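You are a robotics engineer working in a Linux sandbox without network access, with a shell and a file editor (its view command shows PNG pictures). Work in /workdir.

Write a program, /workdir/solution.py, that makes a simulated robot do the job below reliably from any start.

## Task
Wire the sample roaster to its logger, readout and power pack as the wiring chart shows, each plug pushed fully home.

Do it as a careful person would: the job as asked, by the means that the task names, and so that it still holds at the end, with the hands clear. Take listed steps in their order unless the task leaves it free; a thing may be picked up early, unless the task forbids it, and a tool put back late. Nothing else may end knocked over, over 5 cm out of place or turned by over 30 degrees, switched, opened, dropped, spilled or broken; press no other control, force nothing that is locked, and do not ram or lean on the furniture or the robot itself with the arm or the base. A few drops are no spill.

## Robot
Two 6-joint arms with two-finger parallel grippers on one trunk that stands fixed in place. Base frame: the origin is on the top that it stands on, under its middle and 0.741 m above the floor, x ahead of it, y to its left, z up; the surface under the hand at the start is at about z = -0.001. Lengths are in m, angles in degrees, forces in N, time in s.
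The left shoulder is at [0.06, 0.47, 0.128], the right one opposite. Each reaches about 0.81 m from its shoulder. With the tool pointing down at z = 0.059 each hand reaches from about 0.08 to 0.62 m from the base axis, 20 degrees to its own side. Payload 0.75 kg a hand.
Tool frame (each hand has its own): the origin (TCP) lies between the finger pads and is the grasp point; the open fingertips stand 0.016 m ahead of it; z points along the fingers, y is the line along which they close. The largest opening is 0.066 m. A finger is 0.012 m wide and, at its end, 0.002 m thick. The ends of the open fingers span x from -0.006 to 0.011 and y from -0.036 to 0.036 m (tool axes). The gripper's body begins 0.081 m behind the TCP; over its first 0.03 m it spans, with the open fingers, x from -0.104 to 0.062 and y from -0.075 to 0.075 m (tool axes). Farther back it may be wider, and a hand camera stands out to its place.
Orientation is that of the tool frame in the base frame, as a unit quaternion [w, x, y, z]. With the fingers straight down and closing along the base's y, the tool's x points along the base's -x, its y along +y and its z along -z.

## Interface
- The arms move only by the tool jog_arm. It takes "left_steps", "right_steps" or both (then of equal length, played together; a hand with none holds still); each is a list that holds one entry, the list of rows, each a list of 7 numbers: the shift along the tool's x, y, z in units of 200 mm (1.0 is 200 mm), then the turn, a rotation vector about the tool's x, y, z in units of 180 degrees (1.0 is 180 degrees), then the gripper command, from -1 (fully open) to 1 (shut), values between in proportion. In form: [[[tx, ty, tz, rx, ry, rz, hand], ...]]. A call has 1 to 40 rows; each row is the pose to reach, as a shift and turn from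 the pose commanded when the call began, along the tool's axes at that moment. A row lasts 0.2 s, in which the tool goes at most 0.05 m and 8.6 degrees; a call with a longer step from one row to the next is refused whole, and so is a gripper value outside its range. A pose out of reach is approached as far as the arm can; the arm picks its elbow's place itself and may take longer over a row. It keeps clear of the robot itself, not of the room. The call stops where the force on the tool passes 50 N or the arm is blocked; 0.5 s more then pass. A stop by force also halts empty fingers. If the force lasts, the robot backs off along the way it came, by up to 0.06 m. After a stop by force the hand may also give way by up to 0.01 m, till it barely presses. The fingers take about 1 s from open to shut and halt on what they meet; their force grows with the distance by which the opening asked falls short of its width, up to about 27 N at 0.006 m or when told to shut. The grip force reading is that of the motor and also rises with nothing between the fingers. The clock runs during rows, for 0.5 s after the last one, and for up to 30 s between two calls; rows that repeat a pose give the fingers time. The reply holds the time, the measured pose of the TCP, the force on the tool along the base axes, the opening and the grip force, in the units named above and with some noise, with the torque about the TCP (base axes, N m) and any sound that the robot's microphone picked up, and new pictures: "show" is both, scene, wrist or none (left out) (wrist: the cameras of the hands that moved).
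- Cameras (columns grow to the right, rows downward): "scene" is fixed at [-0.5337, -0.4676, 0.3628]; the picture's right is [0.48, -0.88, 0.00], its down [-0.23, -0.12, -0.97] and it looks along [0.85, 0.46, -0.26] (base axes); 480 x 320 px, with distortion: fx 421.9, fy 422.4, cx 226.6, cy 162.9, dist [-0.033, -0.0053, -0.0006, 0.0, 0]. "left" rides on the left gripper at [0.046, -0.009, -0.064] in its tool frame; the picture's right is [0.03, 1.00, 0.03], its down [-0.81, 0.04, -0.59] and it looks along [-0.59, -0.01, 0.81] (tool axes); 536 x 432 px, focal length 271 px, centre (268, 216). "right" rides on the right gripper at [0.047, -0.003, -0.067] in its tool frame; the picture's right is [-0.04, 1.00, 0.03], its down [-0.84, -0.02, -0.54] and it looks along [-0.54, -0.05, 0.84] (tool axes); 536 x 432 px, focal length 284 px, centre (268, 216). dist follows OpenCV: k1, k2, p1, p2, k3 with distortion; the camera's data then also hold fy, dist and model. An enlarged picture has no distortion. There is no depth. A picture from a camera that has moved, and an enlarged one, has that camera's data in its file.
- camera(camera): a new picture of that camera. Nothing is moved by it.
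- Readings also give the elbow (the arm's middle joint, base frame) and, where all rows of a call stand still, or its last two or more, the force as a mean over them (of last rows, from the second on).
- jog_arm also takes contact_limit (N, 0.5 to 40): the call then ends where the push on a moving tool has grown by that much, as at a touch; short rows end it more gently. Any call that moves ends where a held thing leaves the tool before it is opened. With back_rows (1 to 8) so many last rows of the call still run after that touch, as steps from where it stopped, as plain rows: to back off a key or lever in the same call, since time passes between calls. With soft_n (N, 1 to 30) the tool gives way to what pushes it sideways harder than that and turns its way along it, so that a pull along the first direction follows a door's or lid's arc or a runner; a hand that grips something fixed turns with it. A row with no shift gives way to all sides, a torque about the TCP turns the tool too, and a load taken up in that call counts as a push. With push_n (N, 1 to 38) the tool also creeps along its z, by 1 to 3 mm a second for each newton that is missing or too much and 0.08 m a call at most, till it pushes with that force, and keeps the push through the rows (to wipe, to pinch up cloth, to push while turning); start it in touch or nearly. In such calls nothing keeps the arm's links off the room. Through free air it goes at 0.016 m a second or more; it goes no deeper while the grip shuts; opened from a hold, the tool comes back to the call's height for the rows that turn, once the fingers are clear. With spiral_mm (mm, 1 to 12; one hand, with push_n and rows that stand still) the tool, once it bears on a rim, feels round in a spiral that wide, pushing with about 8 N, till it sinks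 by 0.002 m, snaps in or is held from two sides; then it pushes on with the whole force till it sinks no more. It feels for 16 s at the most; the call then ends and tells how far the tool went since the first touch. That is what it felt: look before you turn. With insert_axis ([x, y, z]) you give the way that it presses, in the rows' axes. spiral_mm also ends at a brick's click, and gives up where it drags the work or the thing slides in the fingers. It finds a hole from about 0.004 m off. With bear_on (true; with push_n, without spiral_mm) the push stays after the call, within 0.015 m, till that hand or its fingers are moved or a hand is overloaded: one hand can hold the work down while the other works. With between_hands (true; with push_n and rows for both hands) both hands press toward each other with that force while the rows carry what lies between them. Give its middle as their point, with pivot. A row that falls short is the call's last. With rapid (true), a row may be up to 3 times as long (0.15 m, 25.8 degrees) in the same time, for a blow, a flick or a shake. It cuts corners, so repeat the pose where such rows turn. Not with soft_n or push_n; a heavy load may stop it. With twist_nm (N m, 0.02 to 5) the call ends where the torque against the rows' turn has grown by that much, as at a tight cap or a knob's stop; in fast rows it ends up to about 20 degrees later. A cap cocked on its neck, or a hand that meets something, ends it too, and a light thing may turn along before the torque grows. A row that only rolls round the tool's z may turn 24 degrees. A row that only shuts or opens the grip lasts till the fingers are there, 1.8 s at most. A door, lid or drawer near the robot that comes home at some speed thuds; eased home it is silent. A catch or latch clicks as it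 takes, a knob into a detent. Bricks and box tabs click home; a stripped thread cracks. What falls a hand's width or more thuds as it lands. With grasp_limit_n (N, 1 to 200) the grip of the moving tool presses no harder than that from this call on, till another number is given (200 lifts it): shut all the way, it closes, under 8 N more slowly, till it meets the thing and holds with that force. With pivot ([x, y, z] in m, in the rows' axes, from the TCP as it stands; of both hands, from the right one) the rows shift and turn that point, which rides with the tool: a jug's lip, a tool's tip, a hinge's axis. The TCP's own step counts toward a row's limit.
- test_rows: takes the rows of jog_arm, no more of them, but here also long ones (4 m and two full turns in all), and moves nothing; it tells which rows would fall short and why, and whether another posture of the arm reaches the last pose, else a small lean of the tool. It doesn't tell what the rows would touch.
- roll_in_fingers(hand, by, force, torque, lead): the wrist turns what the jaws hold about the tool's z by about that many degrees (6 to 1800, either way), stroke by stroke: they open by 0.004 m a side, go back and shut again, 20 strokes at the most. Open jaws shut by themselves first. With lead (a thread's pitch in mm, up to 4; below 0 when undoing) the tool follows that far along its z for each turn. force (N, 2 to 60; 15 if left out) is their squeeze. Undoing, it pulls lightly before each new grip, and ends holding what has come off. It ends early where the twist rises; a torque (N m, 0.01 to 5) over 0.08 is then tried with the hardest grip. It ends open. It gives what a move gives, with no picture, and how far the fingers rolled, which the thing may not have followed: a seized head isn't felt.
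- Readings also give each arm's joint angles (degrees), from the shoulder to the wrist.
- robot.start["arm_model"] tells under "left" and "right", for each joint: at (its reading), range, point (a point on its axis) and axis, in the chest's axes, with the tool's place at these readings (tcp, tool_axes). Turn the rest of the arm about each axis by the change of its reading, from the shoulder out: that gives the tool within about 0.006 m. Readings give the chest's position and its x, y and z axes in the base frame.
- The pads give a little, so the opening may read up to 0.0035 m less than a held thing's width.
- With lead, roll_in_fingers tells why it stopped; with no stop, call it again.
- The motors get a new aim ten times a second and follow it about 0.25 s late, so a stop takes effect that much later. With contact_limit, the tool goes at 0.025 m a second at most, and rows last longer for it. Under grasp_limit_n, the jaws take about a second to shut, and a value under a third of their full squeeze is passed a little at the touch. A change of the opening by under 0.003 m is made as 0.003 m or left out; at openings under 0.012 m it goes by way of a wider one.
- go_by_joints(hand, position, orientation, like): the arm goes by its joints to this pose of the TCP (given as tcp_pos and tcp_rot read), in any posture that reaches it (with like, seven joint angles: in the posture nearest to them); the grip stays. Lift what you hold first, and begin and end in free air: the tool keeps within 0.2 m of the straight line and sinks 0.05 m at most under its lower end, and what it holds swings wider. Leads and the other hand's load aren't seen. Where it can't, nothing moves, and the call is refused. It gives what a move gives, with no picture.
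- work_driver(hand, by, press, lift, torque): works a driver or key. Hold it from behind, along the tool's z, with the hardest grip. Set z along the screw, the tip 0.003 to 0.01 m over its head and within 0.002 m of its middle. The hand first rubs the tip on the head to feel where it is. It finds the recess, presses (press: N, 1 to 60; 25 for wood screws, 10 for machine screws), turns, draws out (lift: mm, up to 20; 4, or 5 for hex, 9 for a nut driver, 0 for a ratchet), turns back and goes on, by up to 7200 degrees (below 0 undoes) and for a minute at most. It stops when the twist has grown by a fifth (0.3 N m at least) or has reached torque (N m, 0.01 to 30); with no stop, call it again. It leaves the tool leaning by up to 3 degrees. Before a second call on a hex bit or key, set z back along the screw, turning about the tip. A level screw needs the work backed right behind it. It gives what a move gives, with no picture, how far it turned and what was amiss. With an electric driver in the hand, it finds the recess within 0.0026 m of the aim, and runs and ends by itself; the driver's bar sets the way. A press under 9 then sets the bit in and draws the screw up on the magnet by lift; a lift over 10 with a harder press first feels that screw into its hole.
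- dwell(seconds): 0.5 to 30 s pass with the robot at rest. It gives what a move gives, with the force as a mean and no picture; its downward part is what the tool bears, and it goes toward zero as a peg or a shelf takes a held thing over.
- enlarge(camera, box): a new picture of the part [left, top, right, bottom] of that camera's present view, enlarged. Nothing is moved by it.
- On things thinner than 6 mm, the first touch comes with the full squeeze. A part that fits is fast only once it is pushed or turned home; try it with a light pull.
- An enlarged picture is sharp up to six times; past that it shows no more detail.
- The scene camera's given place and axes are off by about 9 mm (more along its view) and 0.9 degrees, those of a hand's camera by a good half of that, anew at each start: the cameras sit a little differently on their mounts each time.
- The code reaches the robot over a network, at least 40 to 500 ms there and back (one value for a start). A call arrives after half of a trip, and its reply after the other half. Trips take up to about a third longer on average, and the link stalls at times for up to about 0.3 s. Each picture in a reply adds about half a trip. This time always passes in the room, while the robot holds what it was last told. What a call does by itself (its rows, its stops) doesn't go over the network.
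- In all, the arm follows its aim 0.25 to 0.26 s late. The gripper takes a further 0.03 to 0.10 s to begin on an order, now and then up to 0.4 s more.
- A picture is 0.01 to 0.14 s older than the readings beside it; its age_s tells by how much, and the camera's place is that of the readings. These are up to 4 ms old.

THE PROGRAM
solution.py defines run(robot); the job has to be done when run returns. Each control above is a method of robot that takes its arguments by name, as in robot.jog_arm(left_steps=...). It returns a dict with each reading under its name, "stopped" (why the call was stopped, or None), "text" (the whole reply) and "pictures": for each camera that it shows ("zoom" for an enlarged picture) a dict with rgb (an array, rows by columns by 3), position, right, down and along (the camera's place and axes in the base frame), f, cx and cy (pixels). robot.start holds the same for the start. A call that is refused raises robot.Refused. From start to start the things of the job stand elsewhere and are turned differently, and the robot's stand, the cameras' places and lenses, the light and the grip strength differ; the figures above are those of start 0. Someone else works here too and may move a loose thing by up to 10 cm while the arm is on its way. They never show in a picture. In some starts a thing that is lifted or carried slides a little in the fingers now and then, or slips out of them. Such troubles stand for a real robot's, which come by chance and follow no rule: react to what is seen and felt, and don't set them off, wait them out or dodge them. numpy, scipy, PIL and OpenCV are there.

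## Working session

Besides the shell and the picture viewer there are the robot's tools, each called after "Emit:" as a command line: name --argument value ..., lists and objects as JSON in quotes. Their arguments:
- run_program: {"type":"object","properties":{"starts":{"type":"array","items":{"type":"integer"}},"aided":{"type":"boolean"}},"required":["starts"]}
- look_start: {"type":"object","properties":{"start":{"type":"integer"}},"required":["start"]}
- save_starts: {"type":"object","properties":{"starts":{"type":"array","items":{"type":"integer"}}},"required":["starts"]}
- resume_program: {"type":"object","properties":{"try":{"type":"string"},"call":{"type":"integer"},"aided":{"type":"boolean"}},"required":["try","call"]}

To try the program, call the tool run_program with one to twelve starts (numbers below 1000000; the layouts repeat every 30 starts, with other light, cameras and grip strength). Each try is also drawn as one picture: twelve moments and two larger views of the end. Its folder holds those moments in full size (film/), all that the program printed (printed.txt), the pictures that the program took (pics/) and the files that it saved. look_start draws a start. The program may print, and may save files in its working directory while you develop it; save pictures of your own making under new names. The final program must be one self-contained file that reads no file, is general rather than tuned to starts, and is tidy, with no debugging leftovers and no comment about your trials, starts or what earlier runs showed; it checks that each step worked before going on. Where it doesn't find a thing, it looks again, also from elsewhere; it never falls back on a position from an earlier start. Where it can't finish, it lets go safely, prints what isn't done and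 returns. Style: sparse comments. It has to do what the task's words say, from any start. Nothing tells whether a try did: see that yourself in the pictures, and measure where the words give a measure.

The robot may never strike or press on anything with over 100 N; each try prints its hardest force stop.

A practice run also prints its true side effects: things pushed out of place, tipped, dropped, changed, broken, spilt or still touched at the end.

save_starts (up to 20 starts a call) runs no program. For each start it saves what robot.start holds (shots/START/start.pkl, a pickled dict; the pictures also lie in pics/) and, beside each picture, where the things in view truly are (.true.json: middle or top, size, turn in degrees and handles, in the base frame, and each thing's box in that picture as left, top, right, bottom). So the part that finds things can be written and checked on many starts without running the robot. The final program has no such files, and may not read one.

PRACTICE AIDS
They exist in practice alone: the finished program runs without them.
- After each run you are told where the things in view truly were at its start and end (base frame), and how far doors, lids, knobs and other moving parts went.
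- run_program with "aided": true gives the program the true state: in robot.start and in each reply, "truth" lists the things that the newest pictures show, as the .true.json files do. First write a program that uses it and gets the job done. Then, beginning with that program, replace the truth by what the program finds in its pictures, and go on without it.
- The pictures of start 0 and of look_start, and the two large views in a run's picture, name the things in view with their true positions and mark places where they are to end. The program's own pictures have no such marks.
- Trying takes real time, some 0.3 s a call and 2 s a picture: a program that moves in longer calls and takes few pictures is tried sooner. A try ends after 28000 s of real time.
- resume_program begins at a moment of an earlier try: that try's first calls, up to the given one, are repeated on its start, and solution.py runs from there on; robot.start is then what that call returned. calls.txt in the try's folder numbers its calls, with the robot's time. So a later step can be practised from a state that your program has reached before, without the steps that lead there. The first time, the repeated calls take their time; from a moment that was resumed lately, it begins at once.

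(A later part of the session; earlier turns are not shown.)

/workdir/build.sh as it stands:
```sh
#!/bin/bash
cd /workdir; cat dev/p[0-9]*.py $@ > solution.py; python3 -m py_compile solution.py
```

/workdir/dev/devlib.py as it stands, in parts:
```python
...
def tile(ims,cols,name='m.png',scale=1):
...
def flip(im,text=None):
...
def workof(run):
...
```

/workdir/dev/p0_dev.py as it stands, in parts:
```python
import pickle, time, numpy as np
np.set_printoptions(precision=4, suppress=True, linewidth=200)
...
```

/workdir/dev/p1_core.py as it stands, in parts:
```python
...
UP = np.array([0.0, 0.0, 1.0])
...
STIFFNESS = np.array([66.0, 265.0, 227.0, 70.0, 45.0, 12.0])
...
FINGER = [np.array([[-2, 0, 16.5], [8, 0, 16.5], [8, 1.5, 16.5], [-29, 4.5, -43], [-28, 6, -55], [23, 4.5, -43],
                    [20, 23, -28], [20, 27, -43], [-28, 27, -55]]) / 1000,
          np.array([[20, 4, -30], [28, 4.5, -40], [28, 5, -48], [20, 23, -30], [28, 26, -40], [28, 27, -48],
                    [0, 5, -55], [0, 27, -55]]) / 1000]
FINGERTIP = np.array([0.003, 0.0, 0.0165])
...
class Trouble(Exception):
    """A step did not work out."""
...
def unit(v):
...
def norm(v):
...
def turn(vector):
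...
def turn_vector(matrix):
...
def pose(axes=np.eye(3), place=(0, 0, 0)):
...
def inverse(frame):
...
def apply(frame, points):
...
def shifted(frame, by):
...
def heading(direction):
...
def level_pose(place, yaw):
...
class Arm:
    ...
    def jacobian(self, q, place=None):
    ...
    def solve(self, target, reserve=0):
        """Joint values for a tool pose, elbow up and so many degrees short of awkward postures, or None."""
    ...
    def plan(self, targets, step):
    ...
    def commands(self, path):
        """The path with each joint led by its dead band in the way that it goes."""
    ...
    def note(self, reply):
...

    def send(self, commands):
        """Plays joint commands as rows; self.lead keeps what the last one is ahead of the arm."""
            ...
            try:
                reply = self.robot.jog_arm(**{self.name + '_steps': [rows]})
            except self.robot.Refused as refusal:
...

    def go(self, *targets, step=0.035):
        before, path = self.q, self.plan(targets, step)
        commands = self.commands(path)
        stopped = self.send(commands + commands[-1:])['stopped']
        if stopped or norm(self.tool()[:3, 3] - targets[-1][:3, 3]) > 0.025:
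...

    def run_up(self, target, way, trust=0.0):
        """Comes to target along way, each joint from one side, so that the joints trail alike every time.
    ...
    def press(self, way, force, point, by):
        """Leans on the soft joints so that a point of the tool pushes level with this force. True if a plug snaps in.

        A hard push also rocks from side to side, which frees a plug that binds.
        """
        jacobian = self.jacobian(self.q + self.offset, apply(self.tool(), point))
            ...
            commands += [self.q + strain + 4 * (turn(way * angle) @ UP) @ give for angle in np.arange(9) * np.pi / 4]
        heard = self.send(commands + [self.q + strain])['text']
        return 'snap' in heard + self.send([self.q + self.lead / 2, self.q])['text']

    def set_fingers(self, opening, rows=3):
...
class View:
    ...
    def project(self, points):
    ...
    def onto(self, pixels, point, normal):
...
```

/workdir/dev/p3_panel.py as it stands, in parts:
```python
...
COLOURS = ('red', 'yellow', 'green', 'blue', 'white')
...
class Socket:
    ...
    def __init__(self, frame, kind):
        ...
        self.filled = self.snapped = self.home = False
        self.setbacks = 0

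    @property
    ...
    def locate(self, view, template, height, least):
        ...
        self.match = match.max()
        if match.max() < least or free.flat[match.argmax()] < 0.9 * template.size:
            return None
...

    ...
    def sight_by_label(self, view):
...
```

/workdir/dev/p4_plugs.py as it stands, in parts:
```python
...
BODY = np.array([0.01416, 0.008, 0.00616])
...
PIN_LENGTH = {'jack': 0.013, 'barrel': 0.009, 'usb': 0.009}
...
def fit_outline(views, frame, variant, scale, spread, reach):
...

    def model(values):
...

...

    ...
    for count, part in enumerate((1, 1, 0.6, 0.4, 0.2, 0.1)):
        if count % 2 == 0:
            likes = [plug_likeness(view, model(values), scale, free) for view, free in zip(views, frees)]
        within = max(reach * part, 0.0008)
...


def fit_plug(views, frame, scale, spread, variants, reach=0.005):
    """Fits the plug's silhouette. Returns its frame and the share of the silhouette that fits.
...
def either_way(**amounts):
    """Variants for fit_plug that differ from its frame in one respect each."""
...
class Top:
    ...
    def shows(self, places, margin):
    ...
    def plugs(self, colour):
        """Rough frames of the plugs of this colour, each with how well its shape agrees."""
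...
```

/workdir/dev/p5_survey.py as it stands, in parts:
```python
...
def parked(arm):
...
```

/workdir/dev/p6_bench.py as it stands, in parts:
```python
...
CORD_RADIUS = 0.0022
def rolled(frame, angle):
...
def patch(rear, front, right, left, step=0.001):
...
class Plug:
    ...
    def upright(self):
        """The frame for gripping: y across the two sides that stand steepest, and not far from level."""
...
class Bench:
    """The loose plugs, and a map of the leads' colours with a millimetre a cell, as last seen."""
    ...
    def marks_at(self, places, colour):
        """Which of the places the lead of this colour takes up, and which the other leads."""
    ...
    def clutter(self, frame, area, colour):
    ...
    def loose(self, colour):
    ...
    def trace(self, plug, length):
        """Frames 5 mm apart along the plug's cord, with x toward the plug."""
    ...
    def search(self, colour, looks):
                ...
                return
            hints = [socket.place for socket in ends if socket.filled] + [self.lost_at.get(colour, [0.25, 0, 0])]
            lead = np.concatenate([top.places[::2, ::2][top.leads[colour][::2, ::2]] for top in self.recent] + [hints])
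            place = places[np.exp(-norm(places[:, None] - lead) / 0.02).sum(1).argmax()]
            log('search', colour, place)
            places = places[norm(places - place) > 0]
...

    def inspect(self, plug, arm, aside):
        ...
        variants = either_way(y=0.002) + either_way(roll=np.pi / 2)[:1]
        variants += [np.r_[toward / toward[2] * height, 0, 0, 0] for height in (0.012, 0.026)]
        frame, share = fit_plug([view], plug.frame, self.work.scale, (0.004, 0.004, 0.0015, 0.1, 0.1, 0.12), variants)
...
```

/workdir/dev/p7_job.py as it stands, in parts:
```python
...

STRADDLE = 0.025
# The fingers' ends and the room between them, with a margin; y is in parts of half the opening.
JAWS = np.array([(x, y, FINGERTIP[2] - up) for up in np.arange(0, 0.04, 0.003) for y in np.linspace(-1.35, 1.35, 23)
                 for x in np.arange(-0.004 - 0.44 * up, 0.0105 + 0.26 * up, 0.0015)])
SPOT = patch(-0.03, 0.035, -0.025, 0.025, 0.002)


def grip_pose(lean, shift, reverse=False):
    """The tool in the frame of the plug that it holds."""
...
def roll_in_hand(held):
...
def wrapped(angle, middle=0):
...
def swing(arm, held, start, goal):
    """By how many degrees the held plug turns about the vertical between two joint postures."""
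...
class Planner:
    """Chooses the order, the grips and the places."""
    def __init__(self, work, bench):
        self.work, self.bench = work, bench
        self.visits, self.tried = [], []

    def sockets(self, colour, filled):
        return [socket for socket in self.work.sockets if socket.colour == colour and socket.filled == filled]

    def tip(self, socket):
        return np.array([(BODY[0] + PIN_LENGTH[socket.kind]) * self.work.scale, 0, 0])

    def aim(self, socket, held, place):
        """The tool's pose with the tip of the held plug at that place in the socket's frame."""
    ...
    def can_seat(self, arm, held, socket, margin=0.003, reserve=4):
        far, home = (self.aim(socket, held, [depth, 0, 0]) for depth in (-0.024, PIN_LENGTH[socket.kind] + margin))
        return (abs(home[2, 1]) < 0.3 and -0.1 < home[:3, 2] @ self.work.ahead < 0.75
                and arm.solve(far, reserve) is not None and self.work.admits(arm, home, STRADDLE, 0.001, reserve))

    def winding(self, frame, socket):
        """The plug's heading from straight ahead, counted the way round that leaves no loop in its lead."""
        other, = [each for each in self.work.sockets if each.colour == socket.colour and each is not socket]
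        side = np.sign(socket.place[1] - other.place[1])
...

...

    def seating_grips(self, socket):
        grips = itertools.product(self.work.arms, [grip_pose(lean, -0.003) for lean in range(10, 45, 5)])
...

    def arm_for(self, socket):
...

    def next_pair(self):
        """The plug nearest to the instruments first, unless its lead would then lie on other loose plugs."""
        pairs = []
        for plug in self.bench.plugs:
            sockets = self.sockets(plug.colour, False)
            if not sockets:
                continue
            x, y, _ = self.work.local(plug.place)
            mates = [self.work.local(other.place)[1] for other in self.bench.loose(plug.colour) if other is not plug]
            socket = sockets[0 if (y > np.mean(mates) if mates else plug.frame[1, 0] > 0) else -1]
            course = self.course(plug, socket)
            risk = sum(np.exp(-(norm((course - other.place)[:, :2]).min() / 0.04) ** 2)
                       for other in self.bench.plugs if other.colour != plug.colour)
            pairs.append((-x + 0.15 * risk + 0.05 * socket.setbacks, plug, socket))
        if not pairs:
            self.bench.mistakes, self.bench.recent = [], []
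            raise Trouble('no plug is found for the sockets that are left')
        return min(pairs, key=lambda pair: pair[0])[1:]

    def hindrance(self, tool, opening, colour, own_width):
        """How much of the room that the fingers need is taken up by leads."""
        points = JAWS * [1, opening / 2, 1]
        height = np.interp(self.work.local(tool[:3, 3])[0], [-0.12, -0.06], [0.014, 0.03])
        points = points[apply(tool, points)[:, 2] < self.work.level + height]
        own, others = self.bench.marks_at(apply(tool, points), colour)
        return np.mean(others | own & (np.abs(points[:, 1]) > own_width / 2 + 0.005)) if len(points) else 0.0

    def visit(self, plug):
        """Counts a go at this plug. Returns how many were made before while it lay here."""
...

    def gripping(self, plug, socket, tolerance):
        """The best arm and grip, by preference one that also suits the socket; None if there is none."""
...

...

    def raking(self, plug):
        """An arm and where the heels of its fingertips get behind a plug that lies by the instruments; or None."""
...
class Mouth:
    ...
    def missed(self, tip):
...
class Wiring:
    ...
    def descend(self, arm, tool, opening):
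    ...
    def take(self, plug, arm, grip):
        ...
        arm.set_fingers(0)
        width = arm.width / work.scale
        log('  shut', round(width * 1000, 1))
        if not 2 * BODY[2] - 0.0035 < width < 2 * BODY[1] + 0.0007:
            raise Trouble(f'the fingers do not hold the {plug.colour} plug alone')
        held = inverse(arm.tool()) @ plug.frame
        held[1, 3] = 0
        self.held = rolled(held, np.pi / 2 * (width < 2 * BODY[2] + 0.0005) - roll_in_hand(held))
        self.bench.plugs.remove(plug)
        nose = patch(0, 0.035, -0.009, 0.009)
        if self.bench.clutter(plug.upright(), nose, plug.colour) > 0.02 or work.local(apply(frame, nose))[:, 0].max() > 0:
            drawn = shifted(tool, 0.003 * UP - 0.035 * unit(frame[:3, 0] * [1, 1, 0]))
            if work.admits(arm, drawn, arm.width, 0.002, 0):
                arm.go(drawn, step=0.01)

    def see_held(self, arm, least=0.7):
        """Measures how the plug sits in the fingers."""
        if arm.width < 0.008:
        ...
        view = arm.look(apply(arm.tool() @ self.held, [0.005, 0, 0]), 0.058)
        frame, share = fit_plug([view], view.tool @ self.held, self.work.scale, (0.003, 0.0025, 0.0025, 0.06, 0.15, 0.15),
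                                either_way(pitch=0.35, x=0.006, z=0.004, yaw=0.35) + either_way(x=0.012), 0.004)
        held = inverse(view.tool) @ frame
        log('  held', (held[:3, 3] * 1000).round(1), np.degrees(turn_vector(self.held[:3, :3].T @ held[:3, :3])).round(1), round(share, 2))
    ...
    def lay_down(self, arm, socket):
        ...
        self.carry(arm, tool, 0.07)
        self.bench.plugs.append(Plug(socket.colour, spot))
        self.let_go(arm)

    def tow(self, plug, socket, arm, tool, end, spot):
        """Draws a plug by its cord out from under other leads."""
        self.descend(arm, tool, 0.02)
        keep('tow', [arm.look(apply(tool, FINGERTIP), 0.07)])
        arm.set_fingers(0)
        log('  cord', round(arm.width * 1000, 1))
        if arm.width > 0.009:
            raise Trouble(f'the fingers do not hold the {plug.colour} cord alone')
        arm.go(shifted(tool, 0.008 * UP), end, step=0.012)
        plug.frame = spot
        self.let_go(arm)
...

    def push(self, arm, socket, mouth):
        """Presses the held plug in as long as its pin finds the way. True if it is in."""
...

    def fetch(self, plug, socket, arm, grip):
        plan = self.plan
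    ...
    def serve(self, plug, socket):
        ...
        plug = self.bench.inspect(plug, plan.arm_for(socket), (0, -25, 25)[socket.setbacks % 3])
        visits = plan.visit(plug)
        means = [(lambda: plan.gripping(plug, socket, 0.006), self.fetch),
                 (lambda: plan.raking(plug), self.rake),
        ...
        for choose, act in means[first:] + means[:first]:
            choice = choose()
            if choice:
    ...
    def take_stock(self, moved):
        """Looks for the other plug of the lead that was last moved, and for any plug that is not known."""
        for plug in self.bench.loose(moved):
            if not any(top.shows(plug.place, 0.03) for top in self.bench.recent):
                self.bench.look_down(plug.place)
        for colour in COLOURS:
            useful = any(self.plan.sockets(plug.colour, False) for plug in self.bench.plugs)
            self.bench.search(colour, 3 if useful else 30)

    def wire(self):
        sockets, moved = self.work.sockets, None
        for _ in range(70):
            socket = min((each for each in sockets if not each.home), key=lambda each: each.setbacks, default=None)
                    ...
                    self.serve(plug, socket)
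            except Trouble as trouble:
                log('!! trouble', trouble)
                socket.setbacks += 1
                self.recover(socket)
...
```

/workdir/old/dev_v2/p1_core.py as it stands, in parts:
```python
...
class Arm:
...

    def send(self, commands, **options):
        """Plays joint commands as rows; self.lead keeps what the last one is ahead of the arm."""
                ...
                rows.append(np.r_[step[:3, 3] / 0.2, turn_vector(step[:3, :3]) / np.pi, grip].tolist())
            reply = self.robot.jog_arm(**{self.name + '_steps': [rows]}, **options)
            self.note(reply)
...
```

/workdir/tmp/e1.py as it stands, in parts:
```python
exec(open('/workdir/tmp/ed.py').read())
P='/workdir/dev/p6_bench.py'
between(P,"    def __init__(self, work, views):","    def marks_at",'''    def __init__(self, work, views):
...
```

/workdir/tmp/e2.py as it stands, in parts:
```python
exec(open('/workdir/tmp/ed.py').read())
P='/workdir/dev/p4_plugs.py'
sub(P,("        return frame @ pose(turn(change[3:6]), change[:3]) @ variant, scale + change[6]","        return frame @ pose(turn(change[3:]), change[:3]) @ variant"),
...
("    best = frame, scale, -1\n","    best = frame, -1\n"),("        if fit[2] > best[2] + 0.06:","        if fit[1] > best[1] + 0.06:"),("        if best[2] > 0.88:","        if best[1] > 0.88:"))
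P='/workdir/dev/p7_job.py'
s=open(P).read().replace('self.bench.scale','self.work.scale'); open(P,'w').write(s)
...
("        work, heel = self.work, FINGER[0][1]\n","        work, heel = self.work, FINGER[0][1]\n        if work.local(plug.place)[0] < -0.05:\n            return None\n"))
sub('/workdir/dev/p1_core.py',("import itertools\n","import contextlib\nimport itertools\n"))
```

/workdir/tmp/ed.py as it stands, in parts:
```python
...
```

View /workdir/tmp/m.png

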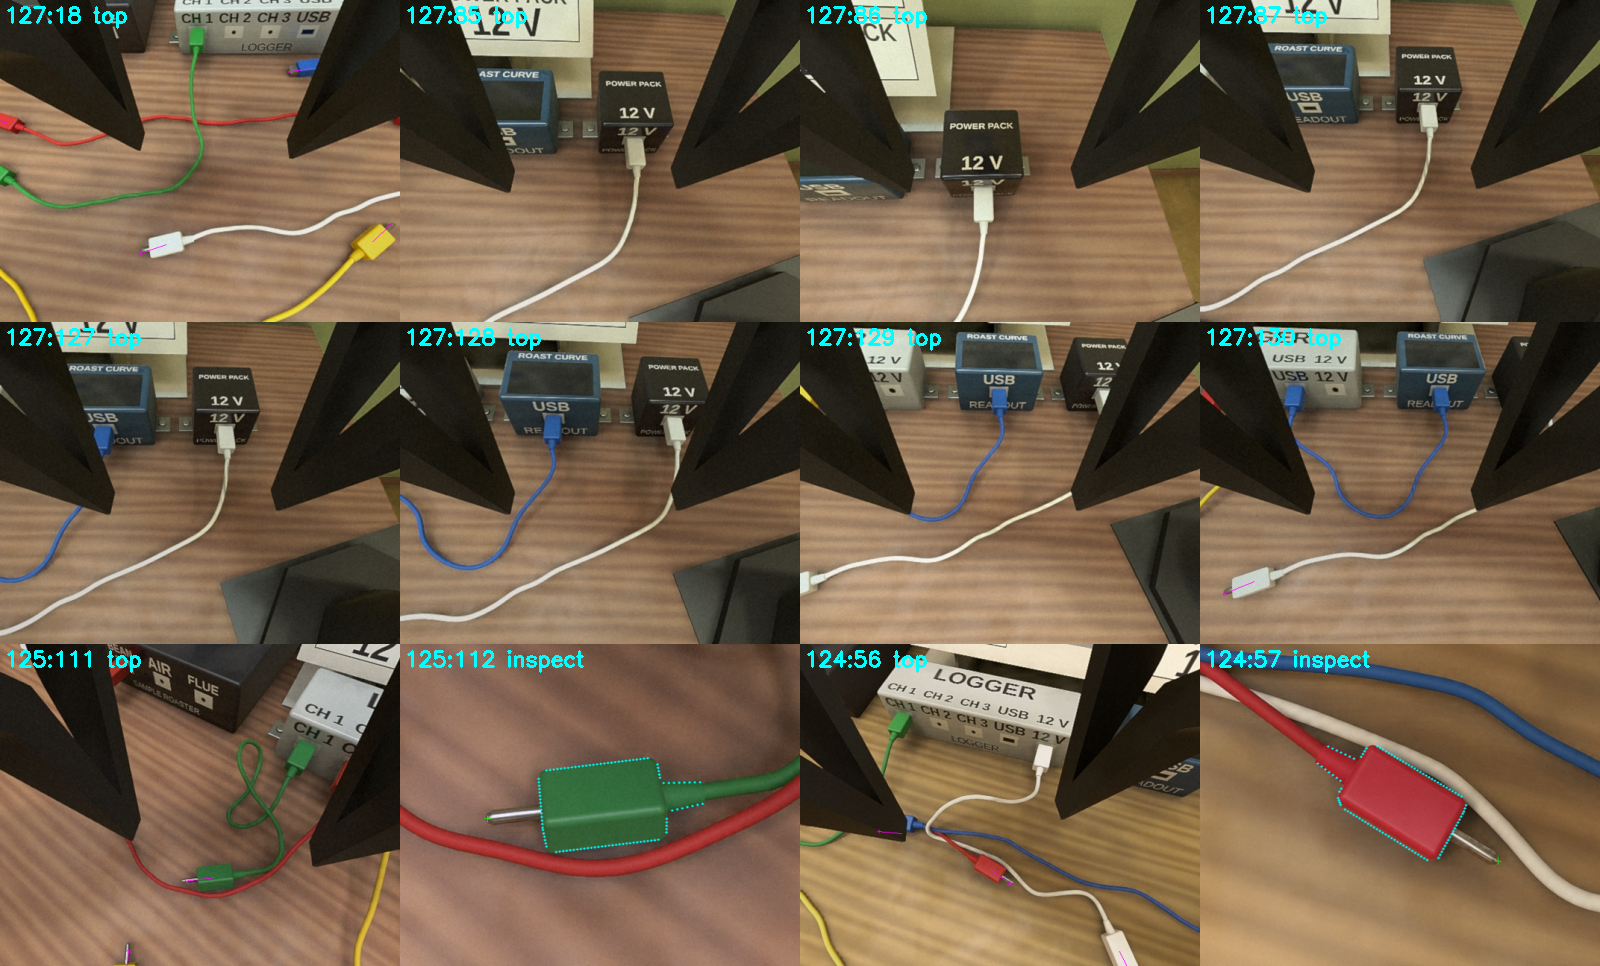

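```bash
cd /workdir && cat > tmp/e40.py <<'E'
exec(open('tmp/ed.py').read())
sub('dev/p1_core.py',
("    def send(self, commands):","    def send(self, commands, **options):"),
("reply = self.robot.jog_arm(**{self.name + '_steps': [rows]})","reply = self.robot.jog_arm(**{self.name + '_steps': [rows]}, **options)"),
("    def go(self, *targets, step=0.035):","    def go(self, *targets, step=0.035, **options):"),
("self.send(commands + commands[-1:])['stopped']","self.send(commands + commands[-1:], **options)['stopped']"),
('''pushes level with this force. True if a plug snaps in.

        A hard push also rocks from side to side, which frees a plug that binds.
''','''pushes level with this force, then eases off.

        A hard push also rocks from side to side, which frees a plug that binds. Returns what the robot reports.
'''),
('''        heard = self.send(commands + [self.q + strain])['text']
        return 'snap' in heard + self.send([self.q + self.lead / 2, self.q])['text']
''','''        eased = strain * min(0.03 / norm(jacobian[:3] @ strain), 1)
        reply = self.send(commands + [self.q + strain] * 2 + [self.q + eased])
        log('      f', np.round(reply[self.name + '_force']), np.linalg.solve(jacobian.T, STIFFNESS * self.lead)[:3].round(), np.linalg.solve(jacobian.T, STIFFNESS * strain)[:3].round())
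        return reply['text'] + self.send([self.q + self.lead / 2, self.q])['text']
'''))
sub('dev/p3_panel.py',
("        self.setbacks = 0\n","        self.gap = self.winding = 0.0\n        self.setbacks = self.tows = self.lays = 0\n"),
("< 0.9 * template.size","< 0.72 * template.size"))
sub('dev/p4_plugs.py',
('''        if count % 2 == 0:
            likes''','''        if min(apply(inverse(view.pose), model(values)[:3, 3])[2] for view in views) < 0.045:
            return frame, 0.0
        if count % 2 == 0:
            likes'''))
sub('dev/p6_bench.py',
("np.r_[toward / toward[2] * height, 0, 0, 0]","np.r_[unit(toward) * height, 0, 0, 0]"),
('''            hints = [socket.place for socket in ends if socket.filled] + [self.lost_at.get(colour, [0.25, 0, 0])]
''','''            seated = [socket.place for socket in ends if socket.filled]
            hints = seated + [self.lost_at.get(colour, [0.25, 0, 0])]
'''),
('''            place = places[np.exp(-norm(places[:, None] - lead) / 0.02).sum(1).argmax()]
''','''            along = np.minimum(norm(lead - seated[0]), 0.35) if seated else 0
            place = places[np.exp(along / 0.06 - norm(places[:, None] - lead) / 0.02).sum(1).argmax()]
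'''))
J='dev/p7_job.py'
sub(J,
('''SPOT = patch(-0.03, 0.035, -0.025, 0.025, 0.002)
''','''SPOT = patch(-0.03, 0.035, -0.025, 0.025, 0.002)
SPINE = patch(-0.022, 0.022, -0.004, 0.004)
'''),
('''        self.visits, self.tried = [], []

    def sockets(self, colour, filled):
        return [socket for socket in self.work.sockets if socket.colour == colour and socket.filled == filled]
''','''        self.visits, self.tried = [], []
        for colour in COLOURS:
            left, right = self.sockets(colour, False)
            left.winding, right.winding = 110, -110

    def sockets(self, colour, *filled):
        return [socket for socket in self.work.sockets if socket.colour == colour and socket.filled in filled]
'''),
("abs(home[2, 1]) < 0.3 and","abs(home[2, 1]) < 0.6 and"))
between(J,'        other, = [each for each in self.work.sockets if each.colour','    def seating_grips','''        return wrapped(heading(frame[:3, 0]) - self.work.yaw, np.clip(socket.winding, -170, 170))

    def turns_right(self, arm, start, held, socket, tool, winding=0):
        """Whether the wrist turns the plug the right way round between a posture and a pose of that winding."""
        goal = arm.solve(tool)
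        now = self.winding(arm.tool(start) @ held, socket)
        return goal is not None and abs(now + swing(arm, held, start, goal) - winding) < 90

    def can_carry(self, arm, start, held, socket):
        return self.turns_right(arm, start, held, socket, self.aim(socket, held, [-0.024, 0, 0]))

''')
between(J,'    def next_pair(self):','    def hindrance(self','''    def next_pair(self):
        """The lead nearest to the instruments first, unless it would then lie on other loose plugs.

        A lead's outer socket comes before its inner one, which draws the lead out from among the others.
        """
        work, pairs = self.work, []
        for plug in self.bench.plugs:
            sockets = self.sockets(plug.colour, False)
            if not sockets:
                continue
            x, y, _ = work.local([each.place for each in self.bench.loose(plug.colour)]).T
            on_left = work.local(plug.place)[1] > y.mean() if len(y) > 1 else plug.frame[1, 0] > 0
            socket = sockets[0 if on_left else -1]
            outer = max(sockets, key=lambda each: abs(work.local(each.place)[1] - work.row[:, 1].mean()))
            course = self.course(plug, socket)
            risk = sum(np.exp(-(norm((course - other.place)[:, :2]).min() / 0.04) ** 2)
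                       for other in self.bench.plugs if other.colour != plug.colour)
            early = socket is not outer and outer.setbacks < 2
            pairs.append((-x.max() + 0.15 * risk + 0.05 * (socket.setbacks + len(sockets)) + 0.5 * early, plug, socket))
        if not pairs:
            self.bench.mistakes, self.bench.recent = [], []
            raise Trouble('no plug is found for the sockets that are left')
        return min(pairs, key=lambda pair: pair[0])[1:]

''')
between(J,'    def gripping(self','    def raking(self','''    def exposed(self, plug):
        """Whether any cords beside the plug lie flat on the bench, where the fingertips pass over them."""
        return (self.bench.clutter(plug.upright(), SPINE, plug.colour) < 0.02
                and all(norm(other.place - plug.place) > 0.04 for other in self.bench.plugs if other is not plug)
                and all(norm(socket.place - plug.place) > 0.11 for socket in self.work.sockets if socket.filled))

    def gripping(self, plug, socket, tolerance):
        """The best arm and grip, by preference one that also suits the socket; None if there is none."""
        tried = [choice for colour, place, choice in self.tried
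                 if colour == plug.colour and norm(place - plug.place) < 0.02]
        options, favourite = [], self.arm_for(socket)
        margin, winding = 0.004 + 0.002 * min(len(tried), 3), self.winding(plug.frame, socket)
        tolerance, weight = (0.25, 2.5) if self.exposed(plug) and not tried else (tolerance, 10)
        for choice in itertools.product(self.work.arms, (30, 25, 35, 20, 40, 15, 10, 0, -15, -25),
                                        (0, -0.004, 0.003, -0.008, 0.008), (False, True)):
            arm, lean, shift, reverse = choice
            grip = grip_pose(lean, shift, reverse)
            tool = plug.upright() @ grip
            hindrance = self.hindrance(tool, STRADDLE, plug.colour, 2 * BODY[1])
            if hindrance > tolerance or tool[2, 0] < -0.72 or not all(
                    self.work.admits(arm, shifted(tool, up * UP), STRADDLE, margin, 3) for up in (0, 0.04)):
                continue
            q, held, detour = arm.solve(tool), inverse(tool) @ plug.frame, 0
            if reverse or not self.can_seat(arm, held, socket) or not self.can_carry(arm, q, held, socket):
                halfway = level_pose(plug.place + 0.04 * UP, self.work.yaw + winding / 2) @ grip
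                detour = 1 if self.turns_right(arm, q, held, socket, halfway, winding / 2) else 1.7
            again = sum((arm is other[0]) * (0.2 + 0.2 * (abs(lean - other[1]) < 8)) + 0.2 * (shift == other[2])
                        for other in tried)
            options.append((weight * hindrance + abs(lean - 27) / 80 + abs(shift) * 25 + 0.05 * (arm is not favourite)
                            + detour + 0.2 * reverse + again, choice, hindrance))
        if not options:
            return None
        cost, choice, hindrance = min(options, key=lambda option: option[0])
        log('grip', round(cost, 2), choice[0].name, *choice[1:], 'winding', round(winding), 'hind', round(hindrance, 3))
        self.tried.append((plug.colour, plug.place, choice))
        return choice[0], grip_pose(*choice[1:])

    def within_cord(self, place, origin, colour, length):
        """Whether a point of a lead that is plugged in at its other end can be taken from origin to that place."""
        return all(norm(place - socket.place) < max(length, norm(origin - socket.place) - 0.01)
                   for socket in self.sockets(colour, True))

    def spot_cost(self, spot, origin, socket):
        """What speaks against leaving the socket's plug there."""
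        place = spot[:3, 3]
        x, y, _ = self.work.local(place)
        if x > -0.06 or y > self.work.row[0, 1] or not self.within_cord(place, origin, socket.colour, 0.24):
            return np.inf
        return 0.2 * norm(place - socket.place) + 3 * self.bench.clutter(spot, SPOT, socket.colour)

    def within_grasp(self, spot, arm, grip):
        return all(self.work.admits(arm, spot @ level_pose(lift * UP, turned) @ grip, STRADDLE, 0.008)
                   for turned, lift in ((20, 0.05), (-20, 0.05), (0, 0)))

    def resting_pose(self, arm, held, socket):
        """Where to lay the held plug so that it can be taken to its socket: the tool's pose and the plug's."""
        work, now, roll = self.work, arm.tool() @ held, roll_in_hand(held)
        square = rolled(held, -roll)
        square = rolled(square, np.pi * (square[2, 2] > 0))
        tilts = [0]
        if socket.kind == 'usb' and abs(np.sin(roll)) > 0.4:
            tilts = sorted((0.8, -0.8), key=lambda tilt: round(abs(np.sin(roll + tilt)), 1), reverse=socket.lays % 2)
        spots, yaw = [], self.winding(now, socket)
        for x, y in patch(-0.28, -0.08, -0.24, 0.24, 0.025)[:, :2] + [0, work.local(now[:3, 3])[1]]:
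            place = apply(work.fronts, [x, y, work.level + BODY[2] * work.scale])
            for winding in yaw * np.array([1, 0.6, 0.3, 0]):
                spot = level_pose(place, work.yaw + winding)
                cost = self.spot_cost(spot, now[:3, 3], socket) + 0.5 * norm(place - now[:3, 3])
                if cost < np.inf:
                    spots.append((cost + abs(winding) / 2000, spot, winding))
        seating = self.seating_grips(socket)

        def ready(spot):
            return any(self.within_grasp(spot, other, grip)
                       and self.can_carry(other, other.solve(spot @ grip), inverse(grip), socket)
                       for other, grip in seating)

        def reachable(spot):
            return any(self.within_grasp(spot, other, grip_pose(0, 0)) for other in work.arms)

        for suits, urge in ((ready, 0), (reachable, 1)):
            spots.sort(key=lambda entry: entry[0] + urge * (abs(entry[2]) / 300 + norm(entry[1][:3, 3] - socket.place)))
            for (_, spot, winding), tilt in itertools.product(spots, tilts):
                tool = shifted(rolled(spot, tilt), (0.014 if tilt else 0.002) * UP) @ inverse(square)
                if (work.admits(arm, tool, STRADDLE, 0.01) and self.turns_right(arm, arm.q, held, socket, tool, winding)
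                        and suits(spot)):
                    log('  spot', suits.__name__, round(yaw), round(winding), tilt)
                    return tool, spot
        raise Trouble(f'there is no free spot for the {socket.colour} plug')

    def snare(self, plug):
        """How far along the plug's cord it runs under a lead that it would be hooked with if it were lifted."""
        own, distance = [socket.place for socket in self.sockets(plug.colour, True, False)], 0.0
        cord = self.bench.trace(plug, 0.16)
        for colour in COLOURS:
            apart = np.array([socket.place[1] - place[1] for socket in self.sockets(colour, True, False) for place in own])
            if apart.min() > 0.06 or apart.max() < -0.06:
                for number, frame in enumerate(cord, 1):
                    if self.bench.marks_at(apply(frame, patch(-0.006, 0, -0.001, 0.001)), colour)[0].mean() > 0.3:
                        distance = max(distance, 0.005 * number)
        return distance

    def towing(self, plug, socket, beyond=0.0):
        """An arm, where it takes the plug's cord, where it pulls it to and where the plug will be; or None.

        beyond: how far along the cord the place lies that the plug has to get past.
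        """
        work, options, holds = self.work, [], {}
        for number, frame in list(enumerate(self.bench.trace(plug, 0.25)))[1 + round(beyond / 0.005)::2]:
            hold, tail = frame[:3, 3], 0.017 + 0.005 * number
            for aside, length in itertools.product(range(-90, 91, 30), (0.04, 0.06, 0.09, 0.12, 0.16, 0.21)):
                pull = length * turn(UP * np.radians(aside)) @ unit((hold - plug.place) * [1, 1, 0])
                chord = (hold + pull - plug.place) * [1, 1, 0]
                moved = norm(chord) - tail
                if moved < 0.025 or not self.within_cord(hold + pull, hold, plug.colour, 0.32 - tail):
                    continue
                spot = level_pose(plug.place + moved * unit(chord), heading(-chord))
                track = self.bench.clutter(level_pose(hold, heading(pull)), patch(0, length, -0.008, 0.008, 0.002),
                                           plug.colour)
                short = max(beyond + 0.07 - moved, 0) if beyond else 0
                options.append((self.spot_cost(spot, plug.place, socket) + tail + 0.3 * length + abs(aside) / 2000
                                + 0.3 * track + 5 * short, number, pull, spot))
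            holds[number] = []
            for lean, reverse in itertools.product((5, 18, -10, 30, -22), (False, True)):
                tool = frame @ grip_pose(lean, 0, reverse)
                tool = shifted(tool, (work.level - apply(tool, FINGER[0])[:, 2].min()) * UP)
                if self.hindrance(tool, 0.02, plug.colour, 2 * CORD_RADIUS) < 0.003:
                    holds[number] += [(arm, tool) for arm in work.arms
                                      if all(work.admits(arm, shifted(tool, up * UP), 0.02, 0.004) for up in (0, 0.04))]
            holds[number].sort(key=lambda entry: norm(entry[0].points[0] - hold))
        grips = [(arm, grip_pose(lean, 0, reverse)) for arm in work.arms for lean in (0, 25) for reverse in (0, 1)]
        for cost, number, pull, spot in sorted(options, key=lambda option: option[0]):
            for arm, tool in holds[number] if cost < np.inf else []:
                end = shifted(tool, pull + 0.012 * UP)
                way = shifted(end, -pull / 2), end, shifted(end, 0.04 * UP)
                if (all(work.admits(arm, each, STRADDLE, 0.008) for each in way)
                        and abs(arm.solve(end)[5] - arm.solve(tool)[5]) < np.pi
                        and any(self.within_grasp(spot, *grip) for grip in grips)):
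                    log('tow', round(cost, 2), number, arm.name, pull.round(3), 'beyond', beyond)
                    return arm, tool, end, spot
        return None

''')
sub(J,
('''        width = arm.width / work.scale
        log('  shut', round(width * 1000, 1))
        if not 2 * BODY[2] - 0.0035 < width < 2 * BODY[1] + 0.0007:
            raise Trouble(f'the fingers do not hold the {plug.colour} plug alone')
        held = inverse(arm.tool()) @ plug.frame
        held[1, 3] = 0
        self.held = rolled(held, np.pi / 2 * (width < 2 * BODY[2] + 0.0005) - roll_in_hand(held))
''','''        held = inverse(arm.tool()) @ plug.frame
        held[1, 3] = 0
        width, roll = arm.width / work.scale, (roll_in_hand(held) + np.pi / 2) % np.pi - np.pi / 2
        log('  shut', round(width * 1000, 1), 'roll', round(roll, 2))
        if not 2 * BODY[2] - 0.0035 < width < 2 * BODY[1] + (0.0035 if 0.15 < abs(roll) < 1.3 else 0.0007):
            raise Trouble(f'the fingers do not hold the {plug.colour} plug alone')
        # The width tells whether the plug is held by its narrow sides, by its broad ones or by two edges.
        if width > 2 * BODY[1] + 0.0003:
            self.held = rolled(held, np.sign(roll) * np.clip(abs(roll), 0.2, 1) - roll)
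        else:
            self.held = rolled(held, np.pi / 2 * (width < 2 * BODY[2] + 0.0005) - roll)
'''),
('''        frame, share = fit_plug([view], view.tool @ self.held, self.work.scale, (0.003, 0.0025, 0.0025, 0.06, 0.15, 0.15),
                                either_way(pitch=0.35, x=0.006, z=0.004, yaw=0.35) + either_way(x=0.012), 0.004)
''','''        spread = 0.003, 0.0025, 0.0025, 0.06 + 0.12 * abs(np.sin(2 * roll_in_hand(self.held))), 0.15, 0.15
        variants = either_way(pitch=0.35, x=0.006, z=0.004, yaw=0.35) + either_way(x=0.012, roll=0.55)
        frame, share = fit_plug([view], view.tool @ self.held, self.work.scale, spread, variants, 0.004)
'''),
('''        self.bench.plugs.append(Plug(socket.colour, spot))
''','''        self.bench.plugs.append(Plug(socket.colour, spot))
        socket.winding = self.plan.winding(spot, socket)
        socket.lays += 1
'''),
('''        self.descend(arm, tool, 0.02)
''','''        socket.tows += 1
        self.descend(arm, tool, 0.02)
'''),
('''        if arm.width > 0.009:
''','''        if not 0.0005 < arm.width < 0.009:
'''),
("end, step=0.012)\n        plug.frame = spot","end, step=0.012, contact_limit=30)\n        plug.frame = spot"))
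between(J,'    def push(self, arm','    def fetch(self','''    def press(self, arm, socket, force, point, by):
        """One push toward the socket. False once the arm's force limit is reached."""
        report = arm.press(socket.frame[:3, 0], force, point, by)
        if 'snap' in report or 'pop' in report.replace('stopped', ''):
            socket.snapped = report.rfind('snap') > report.rfind('pop')
        return 'passed its limit' not in report

    def push(self, arm, socket, mouth):
        """Presses the held plug in as long as its pin finds the way. True if it is in."""
        pin, force = PIN_LENGTH[socket.kind] * self.work.scale, 10
        point = apply(self.held, self.plan.tip(socket))
        while force < 42 and not socket.snapped:
            depth, *off = self.tip_in(arm, socket) - mouth
            entered = depth > Mouth.FUNNEL + 0.0015
            if norm(off) > 0.0025 + 0.0015 * entered or not entered and (force > 18 or force > 10 and depth < 0.0012):
                return False
            more = self.press(arm, socket, force, point, np.clip(pin - depth, 0.001, 0.004) if entered else 0.002)
            log('    press', force, (self.tip_in(arm, socket) * 1000).round(1), '*' * socket.snapped)
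            progress = self.tip_in(arm, socket)[0] - mouth[0] - depth
            force += 7.5 * (progress < 0.0025 or socket.snapped)
            if not more or depth + progress > pin + 0.0025:
                break
        if socket.snapped:
            # The catch sounds a little short of home.
            self.press(arm, socket, np.clip(force, 23, 38), point, 0.002)
            log('    home', force, (self.tip_in(arm, socket) * 1000).round(1), '*' * socket.snapped)
            return True
        self.see_held(arm, 0.5)
        return self.tip_in(arm, socket)[0] > Mouth.FUNNEL + 0.002

    def insert(self, arm, socket):
        # The camera sits off the hand's middle; from this place it sees the mouth between the fingers.
        ready, run = np.array([-0.022, 0.8 * arm.mount[1, 3], -0.005]), 0.016 * socket.frame[:3, 0]
        self.carry(arm, self.plan.aim(socket, self.held, ready), 0.1)
        socket.snapped, socket.gap, socket.winding = False, 0.0, 0.0
        for _ in range(3):
            self.see_held(arm)
            view = arm.look(socket.place, 0.04)
            sight = socket.sight(view)
            keep('mouth', [view])
            log('  sight', None if sight is None else (apply(inverse(socket.frame), sight) * 1000).round(2), round(socket.match, 2))
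            if sight is not None:
                socket.frame[:3, 3] = sight
            if not self.plan.can_seat(arm, self.held, socket, 0, 0):
                raise Trouble('the plug has slid too far in the fingers')
            mouth = Mouth(-unit(apply(inverse(socket.frame), view.place)))
            arm.run_up(self.plan.aim(socket, self.held, [-0.007, 0, 0]), run, 1)
            for _ in range(3):
                best = mouth.best()
                for depth, trust in ((-0.004, 0.6), (0.0016, 0)):
                    arm.run_up(self.plan.aim(socket, self.held, best + [depth, 0, 0]), run, trust)
                    log('    advance' if depth > 0 else '    before', (self.tip_in(arm, socket) * 1000).round(1), 'for', *(best * 1000).round(1))
                if arm.width < 0.008:
                    raise Trouble('the plug has slipped out')
                if self.push(arm, socket, best):
                    socket.filled = True
                    return
                mouth.missed(self.tip_in(arm, socket))
            arm.go(shifted(arm.tool(), -run), self.plan.aim(socket, self.held, ready), step=0.006)
        raise Trouble(f'the {socket.colour} plug does not go in')

    def see_seat(self, socket):
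        """The frame of the socket's plug and how far it stands off the front: None if hidden, infinite if out."""
        work, arm = self.work, self.plan.arm_for(socket)
        nose = np.array([BODY[0] * work.scale, 0, 0])
        home = socket.frame @ pose(place=-nose)
        variants = [np.r_[x, -nose[0] * yaw, 0, turn_vector(turn(yaw * UP) @ turn([roll, 0, 0]))] for yaw, roll, x
                    in itertools.product((0, 0.2, -0.2), (0, np.pi / 2, 0.8, -0.8), (0, -0.003, -0.007))][1:]
        for dip, aside in ((55, 0), (48, -18), (58, 18)):
            if work.face(socket.place - 0.01 * work.ahead, arm, (dip, 45, 68, 80), (0.14, 0.17), aside) is None:
                continue
            view = work.busy.look(apply(socket.frame, [-0.012, 0, 0.004]), 0.075)
            if socket.sight(view) is not None:
                keep('empty', [view])
                return home, np.inf
            place = socket.sight_by_label(view)
            log('  label', None if place is None else (apply(inverse(socket.frame), place) * 1000).round(2), round(socket.match, 2))
            if place is None: keep('nolabel', [view])
            if place is not None:
                frame, share = fit_plug([view], shifted(home, place - socket.place), work.scale,
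                                        (0.003, 0.001, 0.001, 0.15, 0.08, 0.08), variants, 0.003)
                front = view.onto(view.project(apply(frame, nose)), place, UP)
                gap = (place - front) @ work.ahead
                log('  gap', socket.colour, work.sockets.index(socket), round(gap * 1000, 2), round(share, 2), work.busy.name, 'tilt', np.degrees(frame[2, 0]).round(1), round(heading(frame[:3, 0]) - work.yaw, 1))
                keep('seated', [view], plug=frame, scale=work.scale, socket=work.sockets.index(socket), frame=socket.frame.copy())
                if share > 0.65:
                    return shifted(frame, front - apply(frame, nose)), gap
        return home, None

    def grasp_seated(self, socket, frame, shift, sink=0.0):
        """Shuts the fingers on a plug in its socket, so far ahead of its middle. Returns the arm."""
        arm = self.plan.arm_for(socket)
        frame = level_pose(apply(frame, [shift, 0, 0]) - sink * UP, heading(frame[:3, 0]))
        for lean in (30, 25, 35, 20, 15, 10):
            tool = frame @ grip_pose(lean, 0)
            if all(arm.solve(shifted(tool, up * UP), 1) is not None for up in (0, 0.05)):
                self.descend(arm, tool, STRADDLE)
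                arm.set_fingers(0)
                log('  regrip', shift, round(arm.width * 1000, 1))
                return arm
        raise Trouble(f'no hand can get at the {socket.colour} plug in its socket')

    def push_again(self, socket, frame, from_behind):
        """Pushes a plug that stands proud, held by its body or with the fingers shut behind the body."""
        shift, sink = (-BODY[0] * self.work.scale - 0.0075, 0.0035) if from_behind else (-0.005, 0.002)
        arm = self.grasp_seated(socket, frame, shift, sink)
        holds = arm.width > (0.002 if from_behind else 0.008)
        for force in (14, 23, 31, 38) if holds else ():
            snapped = socket.snapped
            more = self.press(arm, socket, force, FINGER[0][0], 0.002)
            log('    shove', force, (apply(inverse(frame) @ arm.tool(), FINGERTIP) * 1000).round(1), socket.snapped)
            if not more or snapped and force > 30:
                break
        self.let_go(arm)
        return holds

    def unplug(self, socket, frame):
        log('unplug')
        arm = self.grasp_seated(socket, frame, -0.003)
        self.held = inverse(arm.tool()) @ frame
        arm.go(shifted(arm.tool(), -0.035 * self.work.ahead), step=0.005)
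        self.see_held(arm, 0.5)
        socket.filled = False
        self.lay_down(arm, socket)

    def make_sure(self, socket):
        """Checks that the socket's plug is home. One that stands proud is pushed there, or else taken out again."""
        pushes = 0
        for look in range(4):
            frame, gap = self.see_seat(socket)
            socket.filled = gap != np.inf
            if gap is None:
                socket.home = socket.snapped and pushes > 0
            else:
                socket.snapped = socket.snapped and gap < 0.003
                allowed = max(0.0009 + 0.0005 * min(pushes, 2), socket.gap + 0.0004)
                socket.home = (socket.snapped or pushes > 0) and gap < allowed
                socket.gap = gap if socket.home and pushes else socket.gap
            if socket.home or not socket.filled:
                return
            if look < 3:
                pushes += self.push_again(socket, frame, socket.snapped == (look == 1))
        self.unplug(socket, frame)

''')
between(J,"        visits = plan.visit(plug)\n","            choice = choose()",'''        socket.winding = plan.winding(plug.frame, socket)
        visits = plan.visit(plug)
        means = [(lambda: plan.gripping(plug, socket, 0.006), self.fetch),
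                 (lambda: plan.raking(plug), self.rake),
                 (lambda: plan.towing(plug, socket), self.tow),
                 (lambda: plan.gripping(plug, socket, 0.03 * visits), self.fetch)]
        first = max(visits % 5 - 1, 0)
        means = means[first:] + means[:first]
        snare = plan.snare(plug)
        if snare: log('  snare', snare)
        if snare and plan.sockets(plug.colour, True) and socket.tows < 3:
            means.insert(0, (lambda: plan.towing(plug, socket, snare), self.tow))
        for choose, act in means:
''')
sub(J,('''        for plug in self.bench.loose(moved):
            if not any(top.shows(plug.place, 0.03) for top in self.bench.recent):
''','''        for plug in self.bench.loose(moved):
            if not any(top.shows(plug.place, 0.03) for top in self.bench.recent):
                for socket in self.plan.sockets(moved, True):
                    arrow = (socket.place - plug.place) * [1, 1, 0]
                    plug.frame = shifted(plug.frame, max(norm(arrow) - LEAD_LENGTH, 0) * unit(arrow))
'''),
("STRADDLE = 0.025\n","STRADDLE = 0.025\nLEAD_LENGTH = 0.38\n"),
("for _ in range(70):","for _ in range(80):"))
E
python3 tmp/e40.py && ./build.sh dev/zdev.py && cat tmp/t7.py; grep -h "heard" runs/019*/log.txt | head -2; grep -c "'pop'" solution.py
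```

```text
exec(open('/workdir/dev/devlib.py').read())
_log=log
def log(*a): pass
def setup(st):
    arms,R=load(f'/workdir/runs/013_start{st}'); D={t:(v,d) for t,v,d in R}
    work=interpret(arms,D['cal'][1]['points'],D['near'][0],D['reading'][0]+D['far'][0])
    for a in arms: a.q=a.solve(parked(a))
    return arms,work,Bench(work,D['above'][0]),D
if len(sys.argv)>1:
  for st in map(int,sys.argv[1:]):
    arms,work,bench,D=setup(st); P=Planner(work,bench)
    print(st,{c[0]:len(bench.loose(c)) for c in COLOURS},'trace',[len(bench.trace(p,.2)) for p in bench.plugs],'grips',[len(P.seating_grips(s)) for s in work.sockets])
    o=[]
    while bench.plugs:
        try: p,s=P.next_pair()
        except Trouble: break
        t=time.time();c=P.gripping(p,s,.006);t1=time.time();tw=P.towing(p,s)
        ch=P.tried[-1][2] if c else None
        o.append(f"{p.colour[0]}{work.sockets.index(s)}:"+(f"{ch[0].name[0]}{ch[1]}{'' if not ch[3] and P.can_seat(c[0],inverse(c[1]),s) else 'L'}" if c else 'NONE')+('' if tw else '(notow)'))
        bench.plugs.remove(p);s.filled=True
    print('   ',*o,round(t1-t,1),round(time.time()-t1,1),flush=True)
[ 93]    ~ 615.8 ['heard: pop']
[104]    ~ 743.4 ['heard: pop']
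2
```

```bash
cd /workdir && cat > tmp/e41.py <<'E'
exec(open('tmp/ed.py').read())
J='dev/p7_job.py'
sub(J,("'pop' in report.replace('stopped', '')","'pop' in report"),
('''            if all(arm.solve(shifted(tool, up * UP), 1) is not None for up in (0, 0.05)):
''','''            if all(self.work.admits(arm, shifted(tool, up * UP), STRADDLE, 0.001, 2) for up in (0.012, 0.05)):
'''),
('''            except Trouble as trouble:
                log('!! trouble', trouble)
''','''            except (Trouble, ValueError, IndexError, cv2.error) as trouble:
                log('!! trouble', trouble if isinstance(trouble, Trouble) else 'CRASH ' + traceback.format_exc())
'''))
sub('dev/p0_dev.py',('import pickle, time,','import pickle, time, traceback,'))
E
python3 tmp/e41.py && ./build.sh dev/zdev.py && (python3 tmp/t7.py 120 121 122 123 124 125 > tmp/a.txt 2>&1 & python3 tmp/t7.py 126 127 128 129 130 131 > tmp/b.txt 2>&1; wait; cat tmp/a.txt tmp/b.txt | sed "s/{.*grips/grips/")
```

```text
120 grips [3, 3, 3, 14, 14, 13, 10, 7, 7, 3]
    b8:r15L b6:r30 g2:l30 g3:r25 r0:l30 r4:NONE(notow) w9:r25L w7:r25 y1:r25L y5:r-25L 0.1 0.2
121 grips [4, 4, 3, 7, 7, 11, 12, 9, 7, 7]
    b8:r0L g2:l30 b6:NONE(notow) g3:l25 r0:l30 r4:NONE y1:r25L y5:r25 w9:r25 w7:r25 0.9 1.1
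122 grips [4, 3, 3, 10, 14, 14, 11, 7, 7, 7]
    w9:NONE w7:r30 g2:l30 g3:r30(notow) b8:r25 b6:NONE(notow) r0:l30 r4:r25L y1:r25L y5:r25L 0.6 1.0
123 grips [3, 3, 3, 7, 11, 12, 10, 7, 7, 7]
    g2:l30 g3:r15L b8:r25 b6:NONE r0:l30 r4:l25 w9:r25 w7:r25 y1:r25L y5:r35 0.2 0.6
124 grips [3, 3, 3, 14, 11, 8, 7, 7, 7, 3]
    g2:l30 g3:r25 r0:l15L r4:l25(notow) b8:r25 b6:r30 w9:r25L w7:r25 y5:r15 0.4 1.0
125 grips [4, 4, 4, 14, 13, 10, 7, 7, 7, 6]
    b8:r25 b6:r25 g2:l25L g3:r25 w9:r25 w7:r25 r0:l30 r4:r25 y1:l30 y5:r25 0.2 0.8
126 grips [3, 3, 3, 14, 11, 7, 7, 7, 7, 4]
    g2:l30 g3:r25 b8:NONE b6:NONE r0:l30 r4:r25 w9:r40L w7:r25 y1:l30 y5:r0L 0.1 0.5
127 grips [4, 4, 4, 14, 14, 12, 8, 7, 7, 5]
    g2:l30 g3:r25 b8:NONE(notow) b6:NONE(notow) r0:l30 r4:r25 w9:r25 w7:r25 y1:l30 y5:r25 0.9 0.8
128 grips [3, 3, 3, 11, 10, 7, 7, 7, 7, 5]
    g2:l15L g3:r25 b8:r25L b6:r25 r0:l30 r4:r25L w9:r15 w7:r25 y1:l30 y5:l40L 0.3 1.0
129 grips [3, 3, 3, 14, 14, 13, 10, 7, 7, 6]
    b8:NONE r0:l30 r4:l25 b6:r25 g2:NONE g3:r25 w9:r25 w7:r25 y1:r25L y5:r20L 0.2 0.8
130 grips [3, 3, 3, 12, 12, 9, 7, 7, 7, 7]
    g2:l30 g3:NONE b8:r25 b6:r30 r0:l30 r4:r25 w9:r25 w7:r35 y1:r25L y5:r0L 0.2 0.9
Traceback (most recent call last):
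  File "/workdir/tmp/t7.py", line 11, in <module>
    arms,work,bench,D=setup(st); P=Planner(work,bench)
                      ~~~~~^^^^
  File "/workdir/tmp/t7.py", line 6, in setup
    work=interpret(arms,D['cal'][1]['points'],D['near'][0],D['reading'][0]+D['far'][0])
  File "/workdir/dev/p5_survey.py", line 168, in interpret
    sockets = assign(read_chart(chart_views, chart), find_sockets(socket_views, fronts))
  File "/workdir/dev/p3_panel.py", line 167, in assign
    raise Trouble('the chart and the labels do not match')
Trouble: the chart and the labels do not match
```

```bash
cd /workdir && cat > tmp/t8.py <<'E'
exec(open('/workdir/dev/devlib.py').read())
# replay bench state up to record k, then plan for the inspected plug: t8.py RUNNO start k socket filled,...
def state(run,st,k,filled):
    global log
    _l=log; log=lambda *a:None
    arms,R,work=workof(f'/workdir/runs/{run}_start{st}')
    for a in arms: a.q=a.solve(parked(a))
    bench=Bench(work,[]); P=Planner(work,bench)
    for i in filled: work.sockets[i].filled=True
    for t,v,d in [r for r in R[:k] if r[0]=='top'][-3:]: bench.note(v[0])
    t,v,d=R[k]; assert t=='inspect',t
    p=min(bench.plugs,key=lambda p:norm(p.place-d['plug'][:3,3])); p.frame=d['plug']
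    log=_l
    return work,bench,P,p
def show(run,st,k,si,filled):
    work,bench,P,p=state(run,st,k,filled); s=work.sockets[si]; s.winding=P.winding(p.frame,s)
    print('--',st,k,p.colour,'exposed',P.exposed(p),'snare',P.snare(p))
    t=time.time();c=P.gripping(p,s,.006);t1=time.time();P.towing(p,s,P.snare(p));t2=time.time()
    if c:
        arm,g=c;arm.q=arm.solve(p.upright()@g)
        tool,spot=P.resting_pose(arm,inverse(arm.tool())@p.frame,s);print('   from',p.place,'to',spot[:3,3])
    print('   times',round(t1-t,1),round(t2-t1,1),round(time.time()-t2,1))
if __name__=='__main__':
    show('019',124,93,9,[0,1,2,3,4,6,7,8])
    show('019',124,57,4,[0,1,2,3,7])
    show('019',125,111+1,2,[0,3,4]) if 0 else None
    show('019',121,115,6,[0,1,2,3,4,5,7,8,9])
E
python3 tmp/t8.py
```

```text
-- 124 93 white exposed True snare 0.0
grip 1.22 right 25 0 True winding -133 hind 0.0
tow 0.1 1 right [0.033 0.023 0.   ] beyond 0.0
  spot ready -133 0 0
   from [ 0.1782 -0.1719  0.0017] to [ 0.1818 -0.188   0.0003]
   times 0.4 0.3 0.0
-- 124 57 red exposed False snare 0.0
   times 0.1 0.0 0.0
-- 121 115 blue exposed False snare 0.0
tow 0.19 19 right [-0.041 -0.155  0.   ] beyond 0.0
   times 0.1 0.3 0.0
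```

```bash
cd /workdir && cat > tmp/e42.py <<'E'
exec(open('tmp/ed.py').read())
J='dev/p7_job.py'
sub(J,("SPINE = patch(-0.022, 0.022, -0.004, 0.004)","SPINE = patch(-0.022, 0.012, -0.004, 0.004)"),
("patch(-0.006, 0, -0.001, 0.001)), colour)[0].mean() > 0.3","patch(-0.003, 0.004, -0.001, 0.001)), colour)[0].mean() > 0.3"))
E
python3 tmp/e42.py; cat > tmp/t9.py <<'E'
import sys; a=sys.argv[1:]; sys.argv=sys.argv[:1]
exec(open('/workdir/tmp/t7.py').read())
ims=[]
pal=np.array([[60,50,40],[255,0,0],[255,255,0],[0,200,0],[0,80,255],[255,255,255]],np.uint8)
for st in a:
    arms,work,bench,D=setup(st); P=Planner(work,bench)
    for p in bench.plugs:
        s=P.sockets(p.colour,False)[0 if p.frame[1,0]>0 else 1]
        if not P.gripping(p,s,.006):
            r,c=np.round((p.place[:2]-bench.CORNER)*1000).astype(int)
            im=cv2.resize(pal[bench.marks[r-50:r+50,c-50:c+50]],None,fx=2.5,fy=2.5,interpolation=0)
            ims.append(flip(im,f'{st}{p.colour[0]} {int(P.exposed(p))} {work.local(p.place)[0]:.3f} {"R"*bool(P.raking(p))}{"T"*bool(P.towing(p,s))}'))
tile(ims,6)
E
python3 tmp/t9.py 120 121 122 123 124 125 126 127 128 129 130
```

```text
(no output)
```

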